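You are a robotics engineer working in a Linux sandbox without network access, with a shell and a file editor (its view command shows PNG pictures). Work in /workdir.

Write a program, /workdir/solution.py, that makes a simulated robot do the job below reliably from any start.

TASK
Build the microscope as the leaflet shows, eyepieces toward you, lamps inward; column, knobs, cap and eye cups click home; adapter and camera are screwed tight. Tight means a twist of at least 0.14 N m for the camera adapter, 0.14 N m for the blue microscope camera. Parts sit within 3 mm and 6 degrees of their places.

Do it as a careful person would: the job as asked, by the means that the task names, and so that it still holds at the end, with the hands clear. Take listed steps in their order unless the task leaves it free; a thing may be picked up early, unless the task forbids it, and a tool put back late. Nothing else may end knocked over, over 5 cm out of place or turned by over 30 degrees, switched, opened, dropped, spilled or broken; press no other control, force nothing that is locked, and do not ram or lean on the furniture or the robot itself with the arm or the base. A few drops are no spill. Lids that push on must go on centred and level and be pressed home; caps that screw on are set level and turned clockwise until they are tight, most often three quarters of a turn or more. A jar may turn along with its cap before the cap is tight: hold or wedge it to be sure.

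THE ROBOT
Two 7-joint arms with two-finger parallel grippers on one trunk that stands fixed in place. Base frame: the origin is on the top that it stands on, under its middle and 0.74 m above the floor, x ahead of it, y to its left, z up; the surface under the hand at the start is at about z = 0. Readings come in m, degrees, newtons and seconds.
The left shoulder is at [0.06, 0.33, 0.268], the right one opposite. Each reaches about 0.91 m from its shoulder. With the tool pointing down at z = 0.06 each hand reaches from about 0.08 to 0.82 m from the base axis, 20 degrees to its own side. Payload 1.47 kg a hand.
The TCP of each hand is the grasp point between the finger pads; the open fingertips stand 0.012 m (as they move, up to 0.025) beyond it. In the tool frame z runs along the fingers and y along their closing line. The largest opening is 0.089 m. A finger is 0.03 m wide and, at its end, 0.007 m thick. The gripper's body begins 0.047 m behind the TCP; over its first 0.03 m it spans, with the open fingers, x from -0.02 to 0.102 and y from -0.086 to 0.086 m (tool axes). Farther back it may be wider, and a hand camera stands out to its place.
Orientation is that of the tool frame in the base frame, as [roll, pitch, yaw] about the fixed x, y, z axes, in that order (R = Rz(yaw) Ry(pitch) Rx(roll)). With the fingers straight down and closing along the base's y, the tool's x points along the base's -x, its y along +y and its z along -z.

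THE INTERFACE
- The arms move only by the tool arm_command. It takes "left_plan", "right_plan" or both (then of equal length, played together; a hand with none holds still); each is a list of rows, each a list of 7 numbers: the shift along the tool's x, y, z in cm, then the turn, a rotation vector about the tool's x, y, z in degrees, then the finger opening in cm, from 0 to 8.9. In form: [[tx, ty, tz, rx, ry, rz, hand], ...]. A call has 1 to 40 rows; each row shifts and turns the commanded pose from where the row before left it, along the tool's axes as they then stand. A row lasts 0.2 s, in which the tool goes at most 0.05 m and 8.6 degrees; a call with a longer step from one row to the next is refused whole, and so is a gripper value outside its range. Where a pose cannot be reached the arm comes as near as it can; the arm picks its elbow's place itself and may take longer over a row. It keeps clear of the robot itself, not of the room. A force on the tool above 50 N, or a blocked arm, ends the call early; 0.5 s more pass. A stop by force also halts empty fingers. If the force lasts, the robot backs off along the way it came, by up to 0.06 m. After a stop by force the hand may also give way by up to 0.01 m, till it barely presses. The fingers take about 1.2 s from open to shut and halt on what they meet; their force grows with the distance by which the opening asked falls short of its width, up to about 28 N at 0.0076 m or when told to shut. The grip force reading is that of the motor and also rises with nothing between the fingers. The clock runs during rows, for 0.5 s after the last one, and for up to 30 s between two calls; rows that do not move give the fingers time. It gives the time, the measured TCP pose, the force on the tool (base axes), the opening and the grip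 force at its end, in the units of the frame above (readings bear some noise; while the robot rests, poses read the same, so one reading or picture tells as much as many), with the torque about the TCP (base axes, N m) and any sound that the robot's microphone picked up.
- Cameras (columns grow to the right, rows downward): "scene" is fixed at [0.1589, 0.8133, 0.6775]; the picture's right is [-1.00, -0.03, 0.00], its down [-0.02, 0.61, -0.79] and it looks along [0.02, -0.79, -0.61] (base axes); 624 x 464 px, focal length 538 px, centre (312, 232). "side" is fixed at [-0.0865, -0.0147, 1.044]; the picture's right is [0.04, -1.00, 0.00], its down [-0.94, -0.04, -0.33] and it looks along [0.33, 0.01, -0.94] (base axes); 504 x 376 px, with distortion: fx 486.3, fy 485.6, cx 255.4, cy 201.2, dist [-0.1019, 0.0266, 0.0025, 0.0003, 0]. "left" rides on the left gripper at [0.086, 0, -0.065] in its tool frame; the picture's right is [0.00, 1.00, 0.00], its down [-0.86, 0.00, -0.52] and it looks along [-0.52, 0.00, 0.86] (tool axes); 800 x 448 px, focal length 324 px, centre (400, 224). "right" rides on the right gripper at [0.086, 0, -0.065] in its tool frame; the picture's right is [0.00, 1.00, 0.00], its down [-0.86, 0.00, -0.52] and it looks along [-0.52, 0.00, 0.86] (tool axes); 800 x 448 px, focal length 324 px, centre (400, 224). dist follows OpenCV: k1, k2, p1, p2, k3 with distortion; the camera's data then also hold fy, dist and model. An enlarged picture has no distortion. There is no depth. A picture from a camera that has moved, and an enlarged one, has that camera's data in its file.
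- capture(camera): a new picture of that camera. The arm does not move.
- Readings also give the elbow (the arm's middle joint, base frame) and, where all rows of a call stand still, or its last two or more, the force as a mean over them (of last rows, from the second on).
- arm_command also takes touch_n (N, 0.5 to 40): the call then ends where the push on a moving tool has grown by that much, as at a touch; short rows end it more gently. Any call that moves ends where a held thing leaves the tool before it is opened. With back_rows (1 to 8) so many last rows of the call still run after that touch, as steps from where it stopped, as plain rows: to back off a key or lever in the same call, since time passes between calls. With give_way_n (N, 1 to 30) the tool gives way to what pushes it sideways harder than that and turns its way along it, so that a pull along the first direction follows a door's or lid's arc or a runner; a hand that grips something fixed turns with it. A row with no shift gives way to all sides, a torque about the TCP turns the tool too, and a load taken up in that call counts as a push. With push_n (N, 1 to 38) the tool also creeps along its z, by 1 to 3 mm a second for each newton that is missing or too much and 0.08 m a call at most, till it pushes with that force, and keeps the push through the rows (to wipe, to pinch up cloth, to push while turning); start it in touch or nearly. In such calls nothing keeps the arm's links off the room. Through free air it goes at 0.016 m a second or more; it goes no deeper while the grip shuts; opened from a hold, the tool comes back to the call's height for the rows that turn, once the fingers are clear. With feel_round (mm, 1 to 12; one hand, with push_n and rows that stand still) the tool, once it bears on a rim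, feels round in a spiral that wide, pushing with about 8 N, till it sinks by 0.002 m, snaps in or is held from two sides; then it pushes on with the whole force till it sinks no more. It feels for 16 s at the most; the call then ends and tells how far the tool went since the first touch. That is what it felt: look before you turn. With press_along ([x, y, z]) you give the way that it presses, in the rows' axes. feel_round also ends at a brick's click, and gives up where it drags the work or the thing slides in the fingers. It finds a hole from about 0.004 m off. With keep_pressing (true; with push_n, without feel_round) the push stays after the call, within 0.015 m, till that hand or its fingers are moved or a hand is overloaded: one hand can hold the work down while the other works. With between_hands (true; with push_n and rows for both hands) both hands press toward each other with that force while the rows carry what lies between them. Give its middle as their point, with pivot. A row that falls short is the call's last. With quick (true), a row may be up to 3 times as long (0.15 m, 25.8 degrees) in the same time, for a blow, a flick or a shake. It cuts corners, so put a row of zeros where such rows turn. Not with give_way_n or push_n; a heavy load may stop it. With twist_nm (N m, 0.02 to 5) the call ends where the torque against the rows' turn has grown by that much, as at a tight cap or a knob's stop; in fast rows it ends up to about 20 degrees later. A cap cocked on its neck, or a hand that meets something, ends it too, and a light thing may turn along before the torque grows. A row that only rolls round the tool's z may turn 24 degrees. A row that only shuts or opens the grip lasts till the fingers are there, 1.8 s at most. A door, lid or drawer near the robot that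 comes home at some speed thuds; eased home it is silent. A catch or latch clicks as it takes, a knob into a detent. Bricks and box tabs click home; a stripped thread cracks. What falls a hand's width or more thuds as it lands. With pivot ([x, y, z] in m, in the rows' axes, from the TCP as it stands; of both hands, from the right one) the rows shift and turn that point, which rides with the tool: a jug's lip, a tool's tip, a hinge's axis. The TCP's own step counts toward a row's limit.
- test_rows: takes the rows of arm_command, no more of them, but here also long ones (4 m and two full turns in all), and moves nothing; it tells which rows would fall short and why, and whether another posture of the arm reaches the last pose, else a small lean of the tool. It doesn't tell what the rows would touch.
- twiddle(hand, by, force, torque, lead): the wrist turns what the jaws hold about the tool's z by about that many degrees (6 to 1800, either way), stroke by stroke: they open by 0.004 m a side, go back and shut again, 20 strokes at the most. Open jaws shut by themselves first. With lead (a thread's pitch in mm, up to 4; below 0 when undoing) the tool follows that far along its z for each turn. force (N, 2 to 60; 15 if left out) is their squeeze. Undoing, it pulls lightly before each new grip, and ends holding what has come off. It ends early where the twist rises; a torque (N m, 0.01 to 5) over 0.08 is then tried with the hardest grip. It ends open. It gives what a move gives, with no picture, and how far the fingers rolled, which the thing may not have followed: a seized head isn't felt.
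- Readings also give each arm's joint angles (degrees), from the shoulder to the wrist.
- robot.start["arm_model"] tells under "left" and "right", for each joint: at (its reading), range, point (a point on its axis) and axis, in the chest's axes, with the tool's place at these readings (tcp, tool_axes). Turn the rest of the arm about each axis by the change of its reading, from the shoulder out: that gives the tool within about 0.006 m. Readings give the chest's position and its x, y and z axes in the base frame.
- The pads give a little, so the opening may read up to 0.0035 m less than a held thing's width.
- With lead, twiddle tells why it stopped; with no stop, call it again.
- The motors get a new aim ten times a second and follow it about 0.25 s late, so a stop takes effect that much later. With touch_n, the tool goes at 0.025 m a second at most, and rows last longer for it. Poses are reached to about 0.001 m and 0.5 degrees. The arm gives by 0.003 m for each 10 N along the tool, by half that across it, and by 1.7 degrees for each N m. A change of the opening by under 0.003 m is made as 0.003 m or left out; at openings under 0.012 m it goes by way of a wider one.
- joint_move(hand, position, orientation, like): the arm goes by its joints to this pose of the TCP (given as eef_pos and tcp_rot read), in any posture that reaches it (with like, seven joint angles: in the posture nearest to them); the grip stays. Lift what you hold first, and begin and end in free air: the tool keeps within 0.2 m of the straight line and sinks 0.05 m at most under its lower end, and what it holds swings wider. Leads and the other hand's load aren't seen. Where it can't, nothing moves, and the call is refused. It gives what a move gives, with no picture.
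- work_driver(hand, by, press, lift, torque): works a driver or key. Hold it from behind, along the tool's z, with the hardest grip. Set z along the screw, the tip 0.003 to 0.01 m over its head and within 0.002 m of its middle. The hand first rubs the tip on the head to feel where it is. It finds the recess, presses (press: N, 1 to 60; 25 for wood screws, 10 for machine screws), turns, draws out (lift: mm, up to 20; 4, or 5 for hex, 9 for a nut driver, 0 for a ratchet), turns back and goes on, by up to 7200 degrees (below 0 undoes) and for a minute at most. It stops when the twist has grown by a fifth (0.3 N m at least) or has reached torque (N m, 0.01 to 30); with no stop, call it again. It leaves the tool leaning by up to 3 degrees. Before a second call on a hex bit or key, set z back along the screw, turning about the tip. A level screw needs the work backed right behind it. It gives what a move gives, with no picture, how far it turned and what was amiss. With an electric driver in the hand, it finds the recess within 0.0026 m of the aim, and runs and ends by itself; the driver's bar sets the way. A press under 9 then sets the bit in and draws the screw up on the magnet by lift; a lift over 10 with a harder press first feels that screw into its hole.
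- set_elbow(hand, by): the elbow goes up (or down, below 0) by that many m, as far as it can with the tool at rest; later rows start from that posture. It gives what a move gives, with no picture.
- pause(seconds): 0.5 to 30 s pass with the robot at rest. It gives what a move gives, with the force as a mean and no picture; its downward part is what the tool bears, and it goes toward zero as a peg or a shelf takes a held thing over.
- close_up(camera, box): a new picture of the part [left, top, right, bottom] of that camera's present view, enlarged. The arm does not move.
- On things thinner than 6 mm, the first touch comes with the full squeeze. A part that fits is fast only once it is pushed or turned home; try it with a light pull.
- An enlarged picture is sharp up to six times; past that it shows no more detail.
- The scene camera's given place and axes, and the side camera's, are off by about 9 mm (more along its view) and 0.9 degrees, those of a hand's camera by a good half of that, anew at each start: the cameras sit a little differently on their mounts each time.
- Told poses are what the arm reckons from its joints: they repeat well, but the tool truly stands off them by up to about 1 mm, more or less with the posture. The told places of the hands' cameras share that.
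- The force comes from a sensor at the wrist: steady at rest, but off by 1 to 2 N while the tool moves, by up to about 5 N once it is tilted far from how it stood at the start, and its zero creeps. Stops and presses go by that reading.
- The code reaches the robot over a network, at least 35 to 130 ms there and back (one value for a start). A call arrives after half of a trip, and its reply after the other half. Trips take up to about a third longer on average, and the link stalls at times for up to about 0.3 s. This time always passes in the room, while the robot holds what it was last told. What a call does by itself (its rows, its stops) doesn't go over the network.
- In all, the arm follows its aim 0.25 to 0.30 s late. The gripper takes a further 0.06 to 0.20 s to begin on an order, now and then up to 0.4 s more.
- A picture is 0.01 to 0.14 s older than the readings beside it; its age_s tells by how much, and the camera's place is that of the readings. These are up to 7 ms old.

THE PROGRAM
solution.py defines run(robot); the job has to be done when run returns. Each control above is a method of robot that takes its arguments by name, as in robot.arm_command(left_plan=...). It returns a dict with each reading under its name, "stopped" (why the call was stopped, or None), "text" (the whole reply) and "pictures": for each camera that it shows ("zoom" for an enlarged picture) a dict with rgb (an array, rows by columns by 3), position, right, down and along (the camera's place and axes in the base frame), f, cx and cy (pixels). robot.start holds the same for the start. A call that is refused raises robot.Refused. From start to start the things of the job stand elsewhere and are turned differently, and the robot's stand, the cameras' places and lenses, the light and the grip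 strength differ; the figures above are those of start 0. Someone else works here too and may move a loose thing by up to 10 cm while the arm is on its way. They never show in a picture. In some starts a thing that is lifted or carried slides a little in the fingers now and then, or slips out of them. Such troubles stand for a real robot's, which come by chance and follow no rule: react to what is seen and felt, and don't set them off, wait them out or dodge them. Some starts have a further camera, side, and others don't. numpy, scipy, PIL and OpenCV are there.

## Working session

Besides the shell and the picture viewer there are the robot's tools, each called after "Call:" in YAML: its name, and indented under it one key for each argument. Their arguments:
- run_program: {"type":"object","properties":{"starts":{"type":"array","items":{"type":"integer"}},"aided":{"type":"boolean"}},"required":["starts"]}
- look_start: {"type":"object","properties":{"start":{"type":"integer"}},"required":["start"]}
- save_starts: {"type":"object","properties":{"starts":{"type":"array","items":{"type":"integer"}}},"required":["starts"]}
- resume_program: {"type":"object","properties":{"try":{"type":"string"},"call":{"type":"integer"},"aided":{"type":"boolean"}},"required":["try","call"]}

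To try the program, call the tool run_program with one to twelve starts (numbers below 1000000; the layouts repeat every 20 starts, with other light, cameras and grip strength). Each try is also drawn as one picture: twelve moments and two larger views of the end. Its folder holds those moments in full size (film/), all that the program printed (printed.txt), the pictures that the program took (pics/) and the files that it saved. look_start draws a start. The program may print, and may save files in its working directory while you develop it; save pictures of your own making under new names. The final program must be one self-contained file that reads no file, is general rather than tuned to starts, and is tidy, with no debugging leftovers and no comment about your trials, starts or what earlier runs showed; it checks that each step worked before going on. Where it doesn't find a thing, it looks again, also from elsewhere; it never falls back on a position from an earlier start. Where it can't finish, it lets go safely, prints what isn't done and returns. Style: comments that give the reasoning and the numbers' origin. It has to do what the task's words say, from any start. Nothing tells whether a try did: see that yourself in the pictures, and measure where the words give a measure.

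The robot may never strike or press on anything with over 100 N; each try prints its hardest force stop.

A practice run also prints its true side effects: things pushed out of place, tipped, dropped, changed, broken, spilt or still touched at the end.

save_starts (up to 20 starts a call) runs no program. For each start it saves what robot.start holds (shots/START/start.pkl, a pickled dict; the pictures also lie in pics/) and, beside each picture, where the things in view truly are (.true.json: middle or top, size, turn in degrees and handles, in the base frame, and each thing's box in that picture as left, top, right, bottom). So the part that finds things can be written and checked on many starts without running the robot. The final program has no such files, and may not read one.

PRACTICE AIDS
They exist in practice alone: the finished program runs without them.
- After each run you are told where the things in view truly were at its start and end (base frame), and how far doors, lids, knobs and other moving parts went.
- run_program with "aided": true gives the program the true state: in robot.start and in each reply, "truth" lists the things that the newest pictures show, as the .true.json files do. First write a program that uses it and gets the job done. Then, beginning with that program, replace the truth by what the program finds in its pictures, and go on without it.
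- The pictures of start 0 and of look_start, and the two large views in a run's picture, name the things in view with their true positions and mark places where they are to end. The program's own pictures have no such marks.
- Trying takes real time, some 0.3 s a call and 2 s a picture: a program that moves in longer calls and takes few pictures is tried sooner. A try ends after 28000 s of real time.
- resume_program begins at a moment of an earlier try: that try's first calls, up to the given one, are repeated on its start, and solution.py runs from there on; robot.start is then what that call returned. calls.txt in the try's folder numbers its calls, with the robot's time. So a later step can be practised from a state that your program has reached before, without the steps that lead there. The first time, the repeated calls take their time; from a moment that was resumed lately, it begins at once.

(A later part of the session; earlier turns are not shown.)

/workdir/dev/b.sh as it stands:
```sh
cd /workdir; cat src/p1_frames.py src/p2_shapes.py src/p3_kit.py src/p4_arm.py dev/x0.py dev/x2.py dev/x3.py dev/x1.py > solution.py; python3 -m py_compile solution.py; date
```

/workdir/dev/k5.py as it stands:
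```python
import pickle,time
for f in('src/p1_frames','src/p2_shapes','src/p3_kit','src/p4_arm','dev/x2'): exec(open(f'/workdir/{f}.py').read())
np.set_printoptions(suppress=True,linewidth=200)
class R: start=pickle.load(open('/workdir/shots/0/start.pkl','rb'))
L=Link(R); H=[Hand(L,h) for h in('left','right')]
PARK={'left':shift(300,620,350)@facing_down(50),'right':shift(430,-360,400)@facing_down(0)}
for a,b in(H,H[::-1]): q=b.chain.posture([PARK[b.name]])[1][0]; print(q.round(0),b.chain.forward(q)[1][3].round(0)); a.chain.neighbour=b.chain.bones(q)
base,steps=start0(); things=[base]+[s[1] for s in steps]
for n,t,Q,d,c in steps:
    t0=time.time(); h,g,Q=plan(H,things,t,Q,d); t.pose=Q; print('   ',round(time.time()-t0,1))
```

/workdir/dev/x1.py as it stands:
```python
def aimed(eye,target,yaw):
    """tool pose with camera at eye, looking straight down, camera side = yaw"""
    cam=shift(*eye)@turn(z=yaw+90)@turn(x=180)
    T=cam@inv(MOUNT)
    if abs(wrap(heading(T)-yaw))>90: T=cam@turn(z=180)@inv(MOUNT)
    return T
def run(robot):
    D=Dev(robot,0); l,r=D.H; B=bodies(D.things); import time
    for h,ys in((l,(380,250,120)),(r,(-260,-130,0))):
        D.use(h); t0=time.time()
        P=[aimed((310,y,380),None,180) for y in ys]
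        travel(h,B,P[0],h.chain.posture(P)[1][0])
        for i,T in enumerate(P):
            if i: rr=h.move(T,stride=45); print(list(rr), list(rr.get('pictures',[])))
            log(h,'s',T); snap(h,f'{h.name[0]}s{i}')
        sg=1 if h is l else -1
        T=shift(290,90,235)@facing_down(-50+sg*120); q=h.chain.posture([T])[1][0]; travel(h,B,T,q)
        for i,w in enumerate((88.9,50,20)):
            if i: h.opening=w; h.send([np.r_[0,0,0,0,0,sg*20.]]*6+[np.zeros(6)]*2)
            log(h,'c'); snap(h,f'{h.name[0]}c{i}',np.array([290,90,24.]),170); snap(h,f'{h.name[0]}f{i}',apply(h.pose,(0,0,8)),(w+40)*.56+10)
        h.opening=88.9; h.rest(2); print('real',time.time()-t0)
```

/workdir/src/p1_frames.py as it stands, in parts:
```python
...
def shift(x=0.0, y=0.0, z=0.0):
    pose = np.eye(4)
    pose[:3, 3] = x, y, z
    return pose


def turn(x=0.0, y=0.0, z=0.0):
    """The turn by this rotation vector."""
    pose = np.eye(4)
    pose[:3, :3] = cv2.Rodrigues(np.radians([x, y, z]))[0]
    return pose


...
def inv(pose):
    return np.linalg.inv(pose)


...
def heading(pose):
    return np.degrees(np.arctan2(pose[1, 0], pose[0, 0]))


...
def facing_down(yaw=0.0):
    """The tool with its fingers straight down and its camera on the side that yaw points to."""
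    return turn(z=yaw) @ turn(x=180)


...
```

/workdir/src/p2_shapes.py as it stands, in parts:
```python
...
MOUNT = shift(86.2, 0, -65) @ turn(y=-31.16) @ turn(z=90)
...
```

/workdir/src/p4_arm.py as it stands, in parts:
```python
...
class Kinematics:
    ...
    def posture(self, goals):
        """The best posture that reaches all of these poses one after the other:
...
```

Call:
run_program:
  starts: [0,3,6,9,14,17]

```text
start 0: the program crashed; ended at 4 s after 1 calls; force stops 0; side effects: none; picture: runs/014_start0/film.png
truly, at the start (base frame, m): stage plate middle [0.199, 0.269, 0.009], turned -99.0 degrees; stage clip middle [0.203, 0.335, 0.019], turned -90.0 degrees; stage clip middle [0.203, 0.39, 0.019], turned -90.0 degrees; spot lamp middle [0.272, -0.158, 0.045], turned -90.0 degrees; spot lamp middle [0.272, -0.224, 0.045], turned -90.0 degrees; height spacer middle [0.272, 0.239, 0.025], turned -91.0 degrees; focus arm middle [0.34, 0.314, 0.026], turned -90.0 degrees; objective lens middle [0.381, -0.056, 0.03], turned -87.0 degrees; microscope head middle [0.379, -0.178, 0.056], turned -90.0 degrees; eyepiece middle [0.198, -0.148, 0.03], turned -90.0 degrees; eyepiece middle [0.198, -0.214, 0.03], turned -90.0 degrees; microscope column middle [0.37, 0.402, 0.093], turned -90.0 degrees; focus knob middle [0.19, -0.075, 0.021], turned 0.0 degrees; focus knob middle [0.256, -0.065, 0.021], turned 0.0 degrees; column cap middle [0.348, 0.223, 0.011], turned -83.0 degrees; rubber eye cup middle [0.209, -0.273, 0.013], turned -88.0 degrees
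truly, at the end (base frame, m): stage plate middle [0.199, 0.269, 0.009], turned -99.0 degrees; stage clip middle [0.203, 0.335, 0.019], turned -90.0 degrees; stage clip middle [0.203, 0.39, 0.019], turned -90.0 degrees; spot lamp middle [0.272, -0.158, 0.045], turned -90.0 degrees; spot lamp middle [0.272, -0.224, 0.045], turned -90.0 degrees; height spacer middle [0.272, 0.239, 0.025], turned -91.0 degrees; focus arm middle [0.34, 0.314, 0.026], turned -90.0 degrees; objective lens middle [0.381, -0.056, 0.03], turned -87.0 degrees; microscope head middle [0.379, -0.178, 0.056], turned -90.0 degrees; eyepiece middle [0.198, -0.148, 0.03], turned -90.0 degrees; eyepiece middle [0.198, -0.214, 0.03], turned -90.0 degrees; microscope column middle [0.37, 0.402, 0.093], turned -90.0 degrees; focus knob middle [0.19, -0.075, 0.021], turned 0.0 degrees; focus knob middle [0.256, -0.065, 0.021], turned 0.0 degrees; column cap middle [0.348, 0.223, 0.011], turned -83.0 degrees; rubber eye cup middle [0.209, -0.273, 0.013], turned -88.0 degrees
1 swung 0 0 None 0.3 t 4.4 p d[ 0.3 -0.3  0.   0.  -0.1 -0. ] F [ 0.  -0.1 -0.2] M [0.01, 0.0, 0.0] w 88.9 0.1 q [ -6. -19.   1. 108.   0.  91.  -5.]
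Traceback (most recent call last):
  File "solution.py", line 782, in run
    travel(h,B,P[0],h.chain.posture(P)[1][0])
                    ~~~~~~~~~~~~~~~~~~^^^
TypeError: 'NoneType' object is not subscriptable

start 3: the program crashed; ended at 5 s after 1 calls; force stops 0; side effects: none; picture: runs/014_start3/film.png
truly, at the start (base frame, m): stage plate middle [0.203, 0.263, 0.009], turned -75.0 degrees; stage clip middle [0.203, 0.335, 0.019], turned -90.0 degrees; stage clip middle [0.203, 0.39, 0.019], turned -90.0 degrees; spot lamp middle [0.272, -0.158, 0.045], turned -90.0 degrees; spot lamp middle [0.272, -0.224, 0.045], turned -90.0 degrees; height spacer middle [0.307, 0.234, 0.025], turned -103.0 degrees; focus arm middle [0.34, 0.314, 0.026], turned -90.0 degrees; objective lens middle [0.39, -0.073, 0.03], turned -91.0 degrees; microscope head middle [0.379, -0.178, 0.056], turned -90.0 degrees; eyepiece middle [0.198, -0.148, 0.03], turned -90.0 degrees; eyepiece middle [0.198, -0.214, 0.03], turned -90.0 degrees; microscope column middle [0.37, 0.402, 0.093], turned -90.0 degrees; focus knob middle [0.19, -0.075, 0.021], turned 0.0 degrees; focus knob middle [0.256, -0.065, 0.021], turned 0.0 degrees; column cap middle [0.374, 0.231, 0.011], turned -101.0 degrees; rubber eye cup middle [0.198, -0.292, 0.013], turned -90.0 degrees
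truly, at the end (base frame, m): stage plate middle [0.203, 0.263, 0.009], turned -75.0 degrees; stage clip middle [0.203, 0.335, 0.019], turned -90.0 degrees; stage clip middle [0.203, 0.39, 0.019], turned -90.0 degrees; spot lamp middle [0.272, -0.158, 0.045], turned -90.0 degrees; spot lamp middle [0.272, -0.224, 0.045], turned -90.0 degrees; height spacer middle [0.307, 0.234, 0.025], turned -103.0 degrees; focus arm middle [0.34, 0.314, 0.026], turned -90.0 degrees; objective lens middle [0.39, -0.073, 0.03], turned -91.0 degrees; microscope head middle [0.379, -0.178, 0.056], turned -90.0 degrees; eyepiece middle [0.198, -0.148, 0.03], turned -90.0 degrees; eyepiece middle [0.198, -0.214, 0.03], turned -90.0 degrees; microscope column middle [0.37, 0.402, 0.093], turned -90.0 degrees; focus knob middle [0.19, -0.075, 0.021], turned 0.0 degrees; focus knob middle [0.256, -0.065, 0.021], turned 0.0 degrees; column cap middle [0.374, 0.231, 0.011], turned -101.0 degrees; rubber eye cup middle [0.198, -0.292, 0.013], turned -90.0 degrees
1 swung 0 0 None 0.4 t 4.5 p d[-0.3  0.5  0.1 -0.2 -0.1 -0.1] F [-0.2  0.1 -0.1] M [-0.01, -0.02, 0.0] w 88.8 0.1 q [ -5. -19.   0. 108.  -0.  91.  -4.]
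Traceback (most recent call last):
  File "solution.py", line 782, in run
    travel(h,B,P[0],h.chain.posture(P)[1][0])
                    ~~~~~~~~~~~~~~~~~~^^^
TypeError: 'NoneType' object is not subscriptable

start 6: the program crashed; ended at 5 s after 1 calls; force stops 0; side effects: none; picture: runs/014_start6/film.png
truly, at the start (base frame, m): stage plate middle [0.204, 0.253, 0.009], turned -83.0 degrees; stage clip middle [0.203, 0.335, 0.019], turned -90.0 degrees; stage clip middle [0.203, 0.39, 0.019], turned -90.0 degrees; spot lamp middle [0.272, -0.158, 0.045], turned -90.0 degrees; spot lamp middle [0.272, -0.224, 0.045], turned -90.0 degrees; height spacer middle [0.295, 0.234, 0.025], turned -81.0 degrees; focus arm middle [0.34, 0.314, 0.026], turned -90.0 degrees; objective lens middle [0.388, -0.069, 0.03], turned -85.0 degrees; microscope head middle [0.379, -0.178, 0.056], turned -90.0 degrees; eyepiece middle [0.198, -0.148, 0.03], turned -90.0 degrees; eyepiece middle [0.198, -0.214, 0.03], turned -90.0 degrees; microscope column middle [0.37, 0.402, 0.093], turned -90.0 degrees; focus knob middle [0.19, -0.075, 0.021], turned 0.0 degrees; focus knob middle [0.256, -0.065, 0.021], turned 0.0 degrees; column cap middle [0.391, 0.241, 0.011], turned -72.0 degrees; rubber eye cup middle [0.211, -0.28, 0.013], turned -101.0 degrees
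truly, at the end (base frame, m): stage plate middle [0.204, 0.253, 0.009], turned -83.0 degrees; stage clip middle [0.203, 0.335, 0.019], turned -90.0 degrees; stage clip middle [0.203, 0.39, 0.019], turned -90.0 degrees; spot lamp middle [0.272, -0.158, 0.045], turned -90.0 degrees; spot lamp middle [0.272, -0.224, 0.045], turned -90.0 degrees; height spacer middle [0.295, 0.234, 0.025], turned -81.0 degrees; focus arm middle [0.34, 0.314, 0.026], turned -90.0 degrees; objective lens middle [0.388, -0.069, 0.03], turned -85.0 degrees; microscope head middle [0.379, -0.178, 0.056], turned -90.0 degrees; eyepiece middle [0.198, -0.148, 0.03], turned -90.0 degrees; eyepiece middle [0.198, -0.214, 0.03], turned -90.0 degrees; microscope column middle [0.37, 0.402, 0.093], turned -90.0 degrees; focus knob middle [0.19, -0.075, 0.021], turned 0.0 degrees; focus knob middle [0.256, -0.065, 0.021], turned 0.0 degrees; column cap middle [0.391, 0.241, 0.011], turned -72.0 degrees; rubber eye cup middle [0.211, -0.28, 0.013], turned -101.0 degrees
1 swung 0 0 None 0.4 t 4.5 p d[-0.3  0.2 -0.3 -0.3 -0.1 -0. ] F [ 0.2  0.1 -0.1] M [-0.01, 0.04, 0.0] w 88.8 0.1 q [ -5. -19.   1. 108.  -0.  91.  -5.]
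Traceback (most recent call last):
  File "solution.py", line 782, in run
    travel(h,B,P[0],h.chain.posture(P)[1][0])
                    ~~~~~~~~~~~~~~~~~~^^^
TypeError: 'NoneType' object is not subscriptable

start 9: the program crashed; ended at 4 s after 1 calls; force stops 0; side effects: none; picture: runs/014_start9/film.png
truly, at the start (base frame, m): stage plate middle [0.202, 0.28, 0.009], turned -92.0 degrees; stage clip middle [0.203, 0.335, 0.019], turned -90.0 degrees; stage clip middle [0.203, 0.39, 0.019], turned -90.0 degrees; spot lamp middle [0.272, -0.158, 0.045], turned -90.0 degrees; spot lamp middle [0.272, -0.224, 0.045], turned -90.0 degrees; height spacer middle [0.309, 0.234, 0.025], turned -96.0 degrees; focus arm middle [0.34, 0.314, 0.026], turned -90.0 degrees; objective lens middle [0.382, -0.065, 0.03], turned -92.0 degrees; microscope head middle [0.379, -0.178, 0.056], turned -90.0 degrees; eyepiece middle [0.198, -0.148, 0.03], turned -90.0 degrees; eyepiece middle [0.198, -0.214, 0.03], turned -90.0 degrees; microscope column middle [0.37, 0.402, 0.093], turned -90.0 degrees; focus knob middle [0.19, -0.075, 0.021], turned 0.0 degrees; focus knob middle [0.256, -0.065, 0.021], turned 0.0 degrees; column cap middle [0.393, 0.242, 0.011], turned -101.0 degrees; rubber eye cup middle [0.209, -0.272, 0.013], turned -86.0 degrees
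truly, at the end (base frame, m): stage plate middle [0.202, 0.28, 0.009], turned -92.0 degrees; stage clip middle [0.203, 0.335, 0.019], turned -90.0 degrees; stage clip middle [0.203, 0.39, 0.019], turned -90.0 degrees; spot lamp middle [0.272, -0.158, 0.045], turned -90.0 degrees; spot lamp middle [0.272, -0.224, 0.045], turned -90.0 degrees; height spacer middle [0.309, 0.234, 0.025], turned -96.0 degrees; focus arm middle [0.34, 0.314, 0.026], turned -90.0 degrees; objective lens middle [0.382, -0.065, 0.03], turned -92.0 degrees; microscope head middle [0.379, -0.178, 0.056], turned -90.0 degrees; eyepiece middle [0.198, -0.148, 0.03], turned -90.0 degrees; eyepiece middle [0.198, -0.214, 0.03], turned -90.0 degrees; microscope column middle [0.37, 0.402, 0.093], turned -90.0 degrees; focus knob middle [0.19, -0.075, 0.021], turned 0.0 degrees; focus knob middle [0.256, -0.065, 0.021], turned 0.0 degrees; column cap middle [0.393, 0.242, 0.011], turned -101.0 degrees; rubber eye cup middle [0.209, -0.272, 0.013], turned -86.0 degrees
1 swung 0 0 None 0.3 t 4.3 p d[0.1 0.2 0.3 0.1 0.1 0.1] F [0.1 0.  0. ] M [0.0, 0.02, -0.01] w 88.8 0.1 q [ -6. -19.   1. 108.   0.  91.  -5.]
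Traceback (most recent call last):
  File "solution.py", line 782, in run
    travel(h,B,P[0],h.chain.posture(P)[1][0])
                    ~~~~~~~~~~~~~~~~~~^^^
TypeError: 'NoneType' object is not subscriptable

start 14: the program crashed; ended at 5 s after 1 calls; force stops 0; side effects: none; picture: runs/014_start14/film.png
truly, at the start (base frame, m): stage plate middle [0.198, 0.257, 0.009], turned -96.0 degrees; stage clip middle [0.203, 0.335, 0.019], turned -90.0 degrees; stage clip middle [0.203, 0.39, 0.019], turned -90.0 degrees; spot lamp middle [0.272, -0.158, 0.045], turned -90.0 degrees; spot lamp middle [0.272, -0.224, 0.045], turned -90.0 degrees; height spacer middle [0.311, 0.232, 0.025], turned -101.0 degrees; focus arm middle [0.34, 0.314, 0.026], turned -90.0 degrees; objective lens middle [0.383, -0.068, 0.03], turned -91.0 degrees; microscope head middle [0.379, -0.178, 0.056], turned -90.0 degrees; eyepiece middle [0.198, -0.148, 0.03], turned -90.0 degrees; eyepiece middle [0.198, -0.214, 0.03], turned -90.0 degrees; microscope column middle [0.37, 0.402, 0.093], turned -90.0 degrees; focus knob middle [0.19, -0.075, 0.021], turned 0.0 degrees; focus knob middle [0.256, -0.065, 0.021], turned 0.0 degrees; column cap middle [0.385, 0.235, 0.011], turned -68.0 degrees; rubber eye cup middle [0.214, -0.267, 0.013], turned -95.0 degrees
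truly, at the end (base frame, m): stage plate middle [0.198, 0.257, 0.009], turned -96.0 degrees; stage clip middle [0.203, 0.335, 0.019], turned -90.0 degrees; stage clip middle [0.203, 0.39, 0.019], turned -90.0 degrees; spot lamp middle [0.272, -0.158, 0.045], turned -90.0 degrees; spot lamp middle [0.272, -0.224, 0.045], turned -90.0 degrees; height spacer middle [0.311, 0.232, 0.025], turned -101.0 degrees; focus arm middle [0.34, 0.314, 0.026], turned -90.0 degrees; objective lens middle [0.383, -0.068, 0.03], turned -91.0 degrees; microscope head middle [0.379, -0.178, 0.056], turned -90.0 degrees; eyepiece middle [0.198, -0.148, 0.03], turned -90.0 degrees; eyepiece middle [0.198, -0.214, 0.03], turned -90.0 degrees; microscope column middle [0.37, 0.402, 0.093], turned -90.0 degrees; focus knob middle [0.19, -0.075, 0.021], turned 0.0 degrees; focus knob middle [0.256, -0.065, 0.021], turned 0.0 degrees; column cap middle [0.385, 0.235, 0.011], turned -68.0 degrees; rubber eye cup middle [0.214, -0.267, 0.013], turned -95.0 degrees
1 swung 0 0 None 0.4 t 4.6 p d[ 0.1  0.2  0.2  0.1 -0.2 -0.1] F [0.1 0.  0. ] M [0.0, 0.02, 0.0] w 88.8 0.1 q [ -6. -19.   1. 108.   0.  91.  -5.]
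Traceback (most recent call last):
  File "solution.py", line 782, in run
    travel(h,B,P[0],h.chain.posture(P)[1][0])
                    ~~~~~~~~~~~~~~~~~~^^^
TypeError: 'NoneType' object is not subscriptable

start 17: the program crashed; ended at 4 s after 1 calls; force stops 0; side effects: none; picture: runs/014_start17/film.png
truly, at the start (base frame, m): stage plate middle [0.202, 0.267, 0.009], turned -99.0 degrees; stage clip middle [0.203, 0.335, 0.019], turned -90.0 degrees; stage clip middle [0.203, 0.39, 0.019], turned -90.0 degrees; spot lamp middle [0.272, -0.158, 0.045], turned -90.0 degrees; spot lamp middle [0.272, -0.224, 0.045], turned -90.0 degrees; height spacer middle [0.297, 0.231, 0.025], turned -91.0 degrees; focus arm middle [0.34, 0.314, 0.026], turned -90.0 degrees; objective lens middle [0.386, -0.048, 0.03], turned -89.0 degrees; microscope head middle [0.379, -0.178, 0.056], turned -90.0 degrees; eyepiece middle [0.198, -0.148, 0.03], turned -90.0 degrees; eyepiece middle [0.198, -0.214, 0.03], turned -90.0 degrees; microscope column middle [0.37, 0.402, 0.093], turned -90.0 degrees; focus knob middle [0.19, -0.075, 0.021], turned 0.0 degrees; focus knob middle [0.256, -0.065, 0.021], turned 0.0 degrees; column cap middle [0.35, 0.232, 0.011], turned -96.0 degrees; rubber eye cup middle [0.208, -0.271, 0.013], turned -76.0 degrees
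truly, at the end (base frame, m): stage plate middle [0.202, 0.267, 0.009], turned -99.0 degrees; stage clip middle [0.203, 0.335, 0.019], turned -90.0 degrees; stage clip middle [0.203, 0.39, 0.019], turned -90.0 degrees; spot lamp middle [0.272, -0.158, 0.045], turned -90.0 degrees; spot lamp middle [0.272, -0.224, 0.045], turned -90.0 degrees; height spacer middle [0.297, 0.231, 0.025], turned -91.0 degrees; focus arm middle [0.34, 0.314, 0.026], turned -90.0 degrees; objective lens middle [0.386, -0.048, 0.03], turned -89.0 degrees; microscope head middle [0.379, -0.178, 0.056], turned -90.0 degrees; eyepiece middle [0.198, -0.148, 0.03], turned -90.0 degrees; eyepiece middle [0.198, -0.214, 0.03], turned -90.0 degrees; microscope column middle [0.37, 0.402, 0.093], turned -90.0 degrees; focus knob middle [0.19, -0.075, 0.021], turned 0.0 degrees; focus knob middle [0.256, -0.065, 0.021], turned 0.0 degrees; column cap middle [0.35, 0.232, 0.011], turned -96.0 degrees; rubber eye cup middle [0.208, -0.271, 0.013], turned -76.0 degrees
1 swung 0 0 None 0.4 t 4.4 p d[ 0.2  0.  -0.2  0.2 -0.2  0.1] F [0.3 0.  0.4] M [0.0, 0.06, -0.01] w 88.7 0.1 q [ -6. -19.   1. 108.   0.  91.  -5.]
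Traceback (most recent call last):
  File "solution.py", line 782, in run
    travel(h,B,P[0],h.chain.posture(P)[1][0])
                    ~~~~~~~~~~~~~~~~~~^^^
TypeError: 'NoneType' object is not subscriptable
```

```bash
cd /workdir; ls runs; cut -c1-330 runs/014_start0/printed.txt; ls -l --time-style=full-iso runs/01[4-9]*/printed.txt runs/01[4-9]*/ls0.png
```

```text
002_start1
003_start0
004_start0
005_start0
006_start0
007_start0
008_start0
009_start0
010_start0
011_start0
012_start0
013_start0
014_start0
014_start14
014_start17
014_start3
014_start6
014_start9
1 swung 0 0 None 0.3 t 4.4 p d[ 0.3 -0.3  0.   0.  -0.1 -0. ] F [ 0.  -0.1 -0.2] M [0.01, 0.0, 0.0] w 88.9 0.1 q [ -6. -19.   1. 108.   0.  91.  -5.]
Traceback (most recent call last):
  File "solution.py", line 782, in run
    travel(h,B,P[0],h.chain.posture(P)[1][0])
                    ~~~~~~~~~~~~~~~~~~^^^
TypeError: 'NoneType' object is not subscriptable
-rw-r--r-- 1 agent agent 579 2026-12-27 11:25:38.715716383 +0000 runs/014_start0/printed.txt
-rw-r--r-- 1 agent agent 576 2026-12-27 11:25:22.519717110 +0000 runs/014_start14/printed.txt
-rw-r--r-- 1 agent agent 578 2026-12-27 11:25:22.583717107 +0000 runs/014_start17/printed.txt
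-rw-r--r-- 1 agent agent 582 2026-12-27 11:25:22.947717091 +0000 runs/014_start3/printed.txt
-rw-r--r-- 1 agent agent 581 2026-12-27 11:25:22.735717100 +0000 runs/014_start6/printed.txt
-rw-r--r-- 1 agent agent 572 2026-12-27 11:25:37.731716427 +0000 runs/014_start9/printed.txtls: cannot access 'runs/01[4-9]*/ls0.png': No such file or directory
```

```bash
cd /workdir; cat > dev/k7.py <<'E'
exec(open('/workdir/dev/k5.py').read().split('base,steps')[0])
def aimed(eye,yaw): return shift(*eye)@turn(z=yaw+90)@turn(x=180)@inv(MOUNT)
for h,ys in((H[0],(380,250,120)),(H[1],(-260,-130,0))):
  for yaw in (0,90,180,270):
    P=[aimed((310,y,380),yaw) for y in ys]; 
    r=h.chain.posture(P); print(h.name,yaw,round(heading(P[0])),P[0][:3,3].round(),r and (round(r[0],1),np.round(r[1]).tolist()))
  sg=1 if h is H[0] else -1
  T=shift(290,90,235)@facing_down(-50+sg*120); print(h.chain.posture([T]))
E
python3 dev/k7.py
```

```text
[ -5. -19.   0. 108.   0.  91.  -5.] [  15. -326.  562.]
[-50. -20.   0. 117.   0.  83.  -0.] [ 29. 292. 562.]
left 0 180 [350. 380. 280.] None
left 90 -90 [310. 420. 280.] (np.float64(0.0), [[-41.0, -27.0, 0.0, 136.0, 23.0, 93.0, -134.0], [-19.0, -43.0, 0.0, 147.0, 29.0, 87.0, -114.0], [13.0, -45.0, 0.0, 152.0, 33.0, 70.0, -88.0]])
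left 180 0 [270. 380. 280.] (np.float64(1.3), [[-28.0, -91.0, 0.0, 170.0, 15.0, 73.0, -29.0], [40.0, -85.0, 0.0, 168.0, -20.0, 73.0, 42.0], [64.0, -52.0, 0.0, 156.0, -31.0, 65.0, 75.0]])
left 270 90 [310. 340. 280.] (np.float64(0.0), [[25.0, -40.0, 0.0, 145.0, -28.0, 89.0, 119.0], [45.0, -23.0, 0.0, 132.0, -21.0, 94.0, 138.0], [57.0, -3.0, 0.0, 112.0, -17.0, 97.0, 149.0]])
(np.float64(0.0), [array([ 46.20872532, -27.28352085,   0.        , 141.67405697,   0.0025996 ,  65.61286911, 116.20732755])])
right 0 180 [ 350. -260.  280.] (np.float64(2.8), [[9.0, -8.0, 0.0, 117.0, 5.0, 102.0, -171.0], [25.0, -1.0, 0.0, 110.0, 13.0, 100.0, -156.0], [38.0, 12.0, 0.0, 94.0, 19.0, 99.0, -143.0]])
right 90 -90 [ 310. -220.  280.] (np.float64(0.8), [[20.0, -27.0, 20.0, 134.0, -16.0, 90.0, 129.0], [35.0, -5.0, 20.0, 114.0, -16.0, 97.0, 147.0], [47.0, 19.0, 20.0, 86.0, -18.0, 106.0, 158.0]])
right 180 0 [ 270. -260.  280.] (np.float64(66.3), [[-1.0, -94.0, 20.0, 169.0, 19.0, 73.0, 3.0], [37.0, -59.0, 20.0, 159.0, -8.0, 58.0, 54.0], [49.0, -28.0, 20.0, 140.0, -24.0, 56.0, 80.0]])
right 270 90 [ 310. -300.  280.] (np.float64(0.8), [[-49.0, -45.0, 20.0, 145.0, 39.0, 98.0, -128.0], [-18.0, -49.0, 20.0, 150.0, 46.0, 84.0, -103.0], [13.0, -36.0, 20.0, 145.0, 45.0, 59.0, -79.0]])
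(np.float64(0.0), [array([  61.30655589,    1.56487463,    0.        ,  113.98165973,   -0.00204148,   64.45066855, -128.68326855])])
```

```bash
cd /workdir; python3 - <<'E'
s=open('dev/x1.py').read()
a=s.index('def aimed'); b=s.index('def run')
s=s[:a]+'def aimed(eye,yaw): return shift(*eye)@turn(z=yaw-90)@turn(x=180)@inv(MOUNT)\n'+s[b:]
s=s.replace("P=[aimed((310,y,380),None,180) for y in ys]","P=[aimed((x,y,380),90*h.chain.side) for x,y in zip((330,270,330),ys)]")
open('dev/x1.py','w').write(s)
E
cat > dev/k7.py <<'E'
exec(open('/workdir/dev/k5.py').read().split('base,steps')[0])
def aimed(eye,yaw): return shift(*eye)@turn(z=yaw-90)@turn(x=180)@inv(MOUNT)
for h,ys in((H[0],(380,250,120)),(H[1],(-260,-130,0))):
    P=[aimed((x,y,380),90*h.chain.side) for x,y in zip((330,270,330),ys)]
    r=h.chain.posture(P); print(h.name,round(heading(P[0])),P[0][:3,3].round(),r and (round(r[0],1),np.round(r[1]).tolist()))
E
python3 dev/k7.py; sh dev/b.sh
```

```text
[ -5. -19.   0. 108.   0.  91.  -5.] [  15. -326.  562.]
[-50. -20.   0. 117.   0.  83.  -0.] [ 29. 292. 562.]
left 90 [330. 340. 280.] (np.float64(0.0), [[23.0, -36.0, 0.0, 143.0, -28.0, 87.0, 118.0], [50.0, -29.0, 0.0, 136.0, -19.0, 97.0, 142.0], [55.0, -1.0, 0.0, 110.0, -17.0, 97.0, 147.0]])
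right -90 [ 330. -220.  280.] (np.float64(0.3), [[18.0, -23.0, 20.0, 132.0, -17.0, 89.0, 128.0], [39.0, -9.0, 20.0, 118.0, -13.0, 97.0, 150.0], [46.0, 21.0, 20.0, 83.0, -19.0, 106.0, 156.0]])
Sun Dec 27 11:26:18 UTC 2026
```

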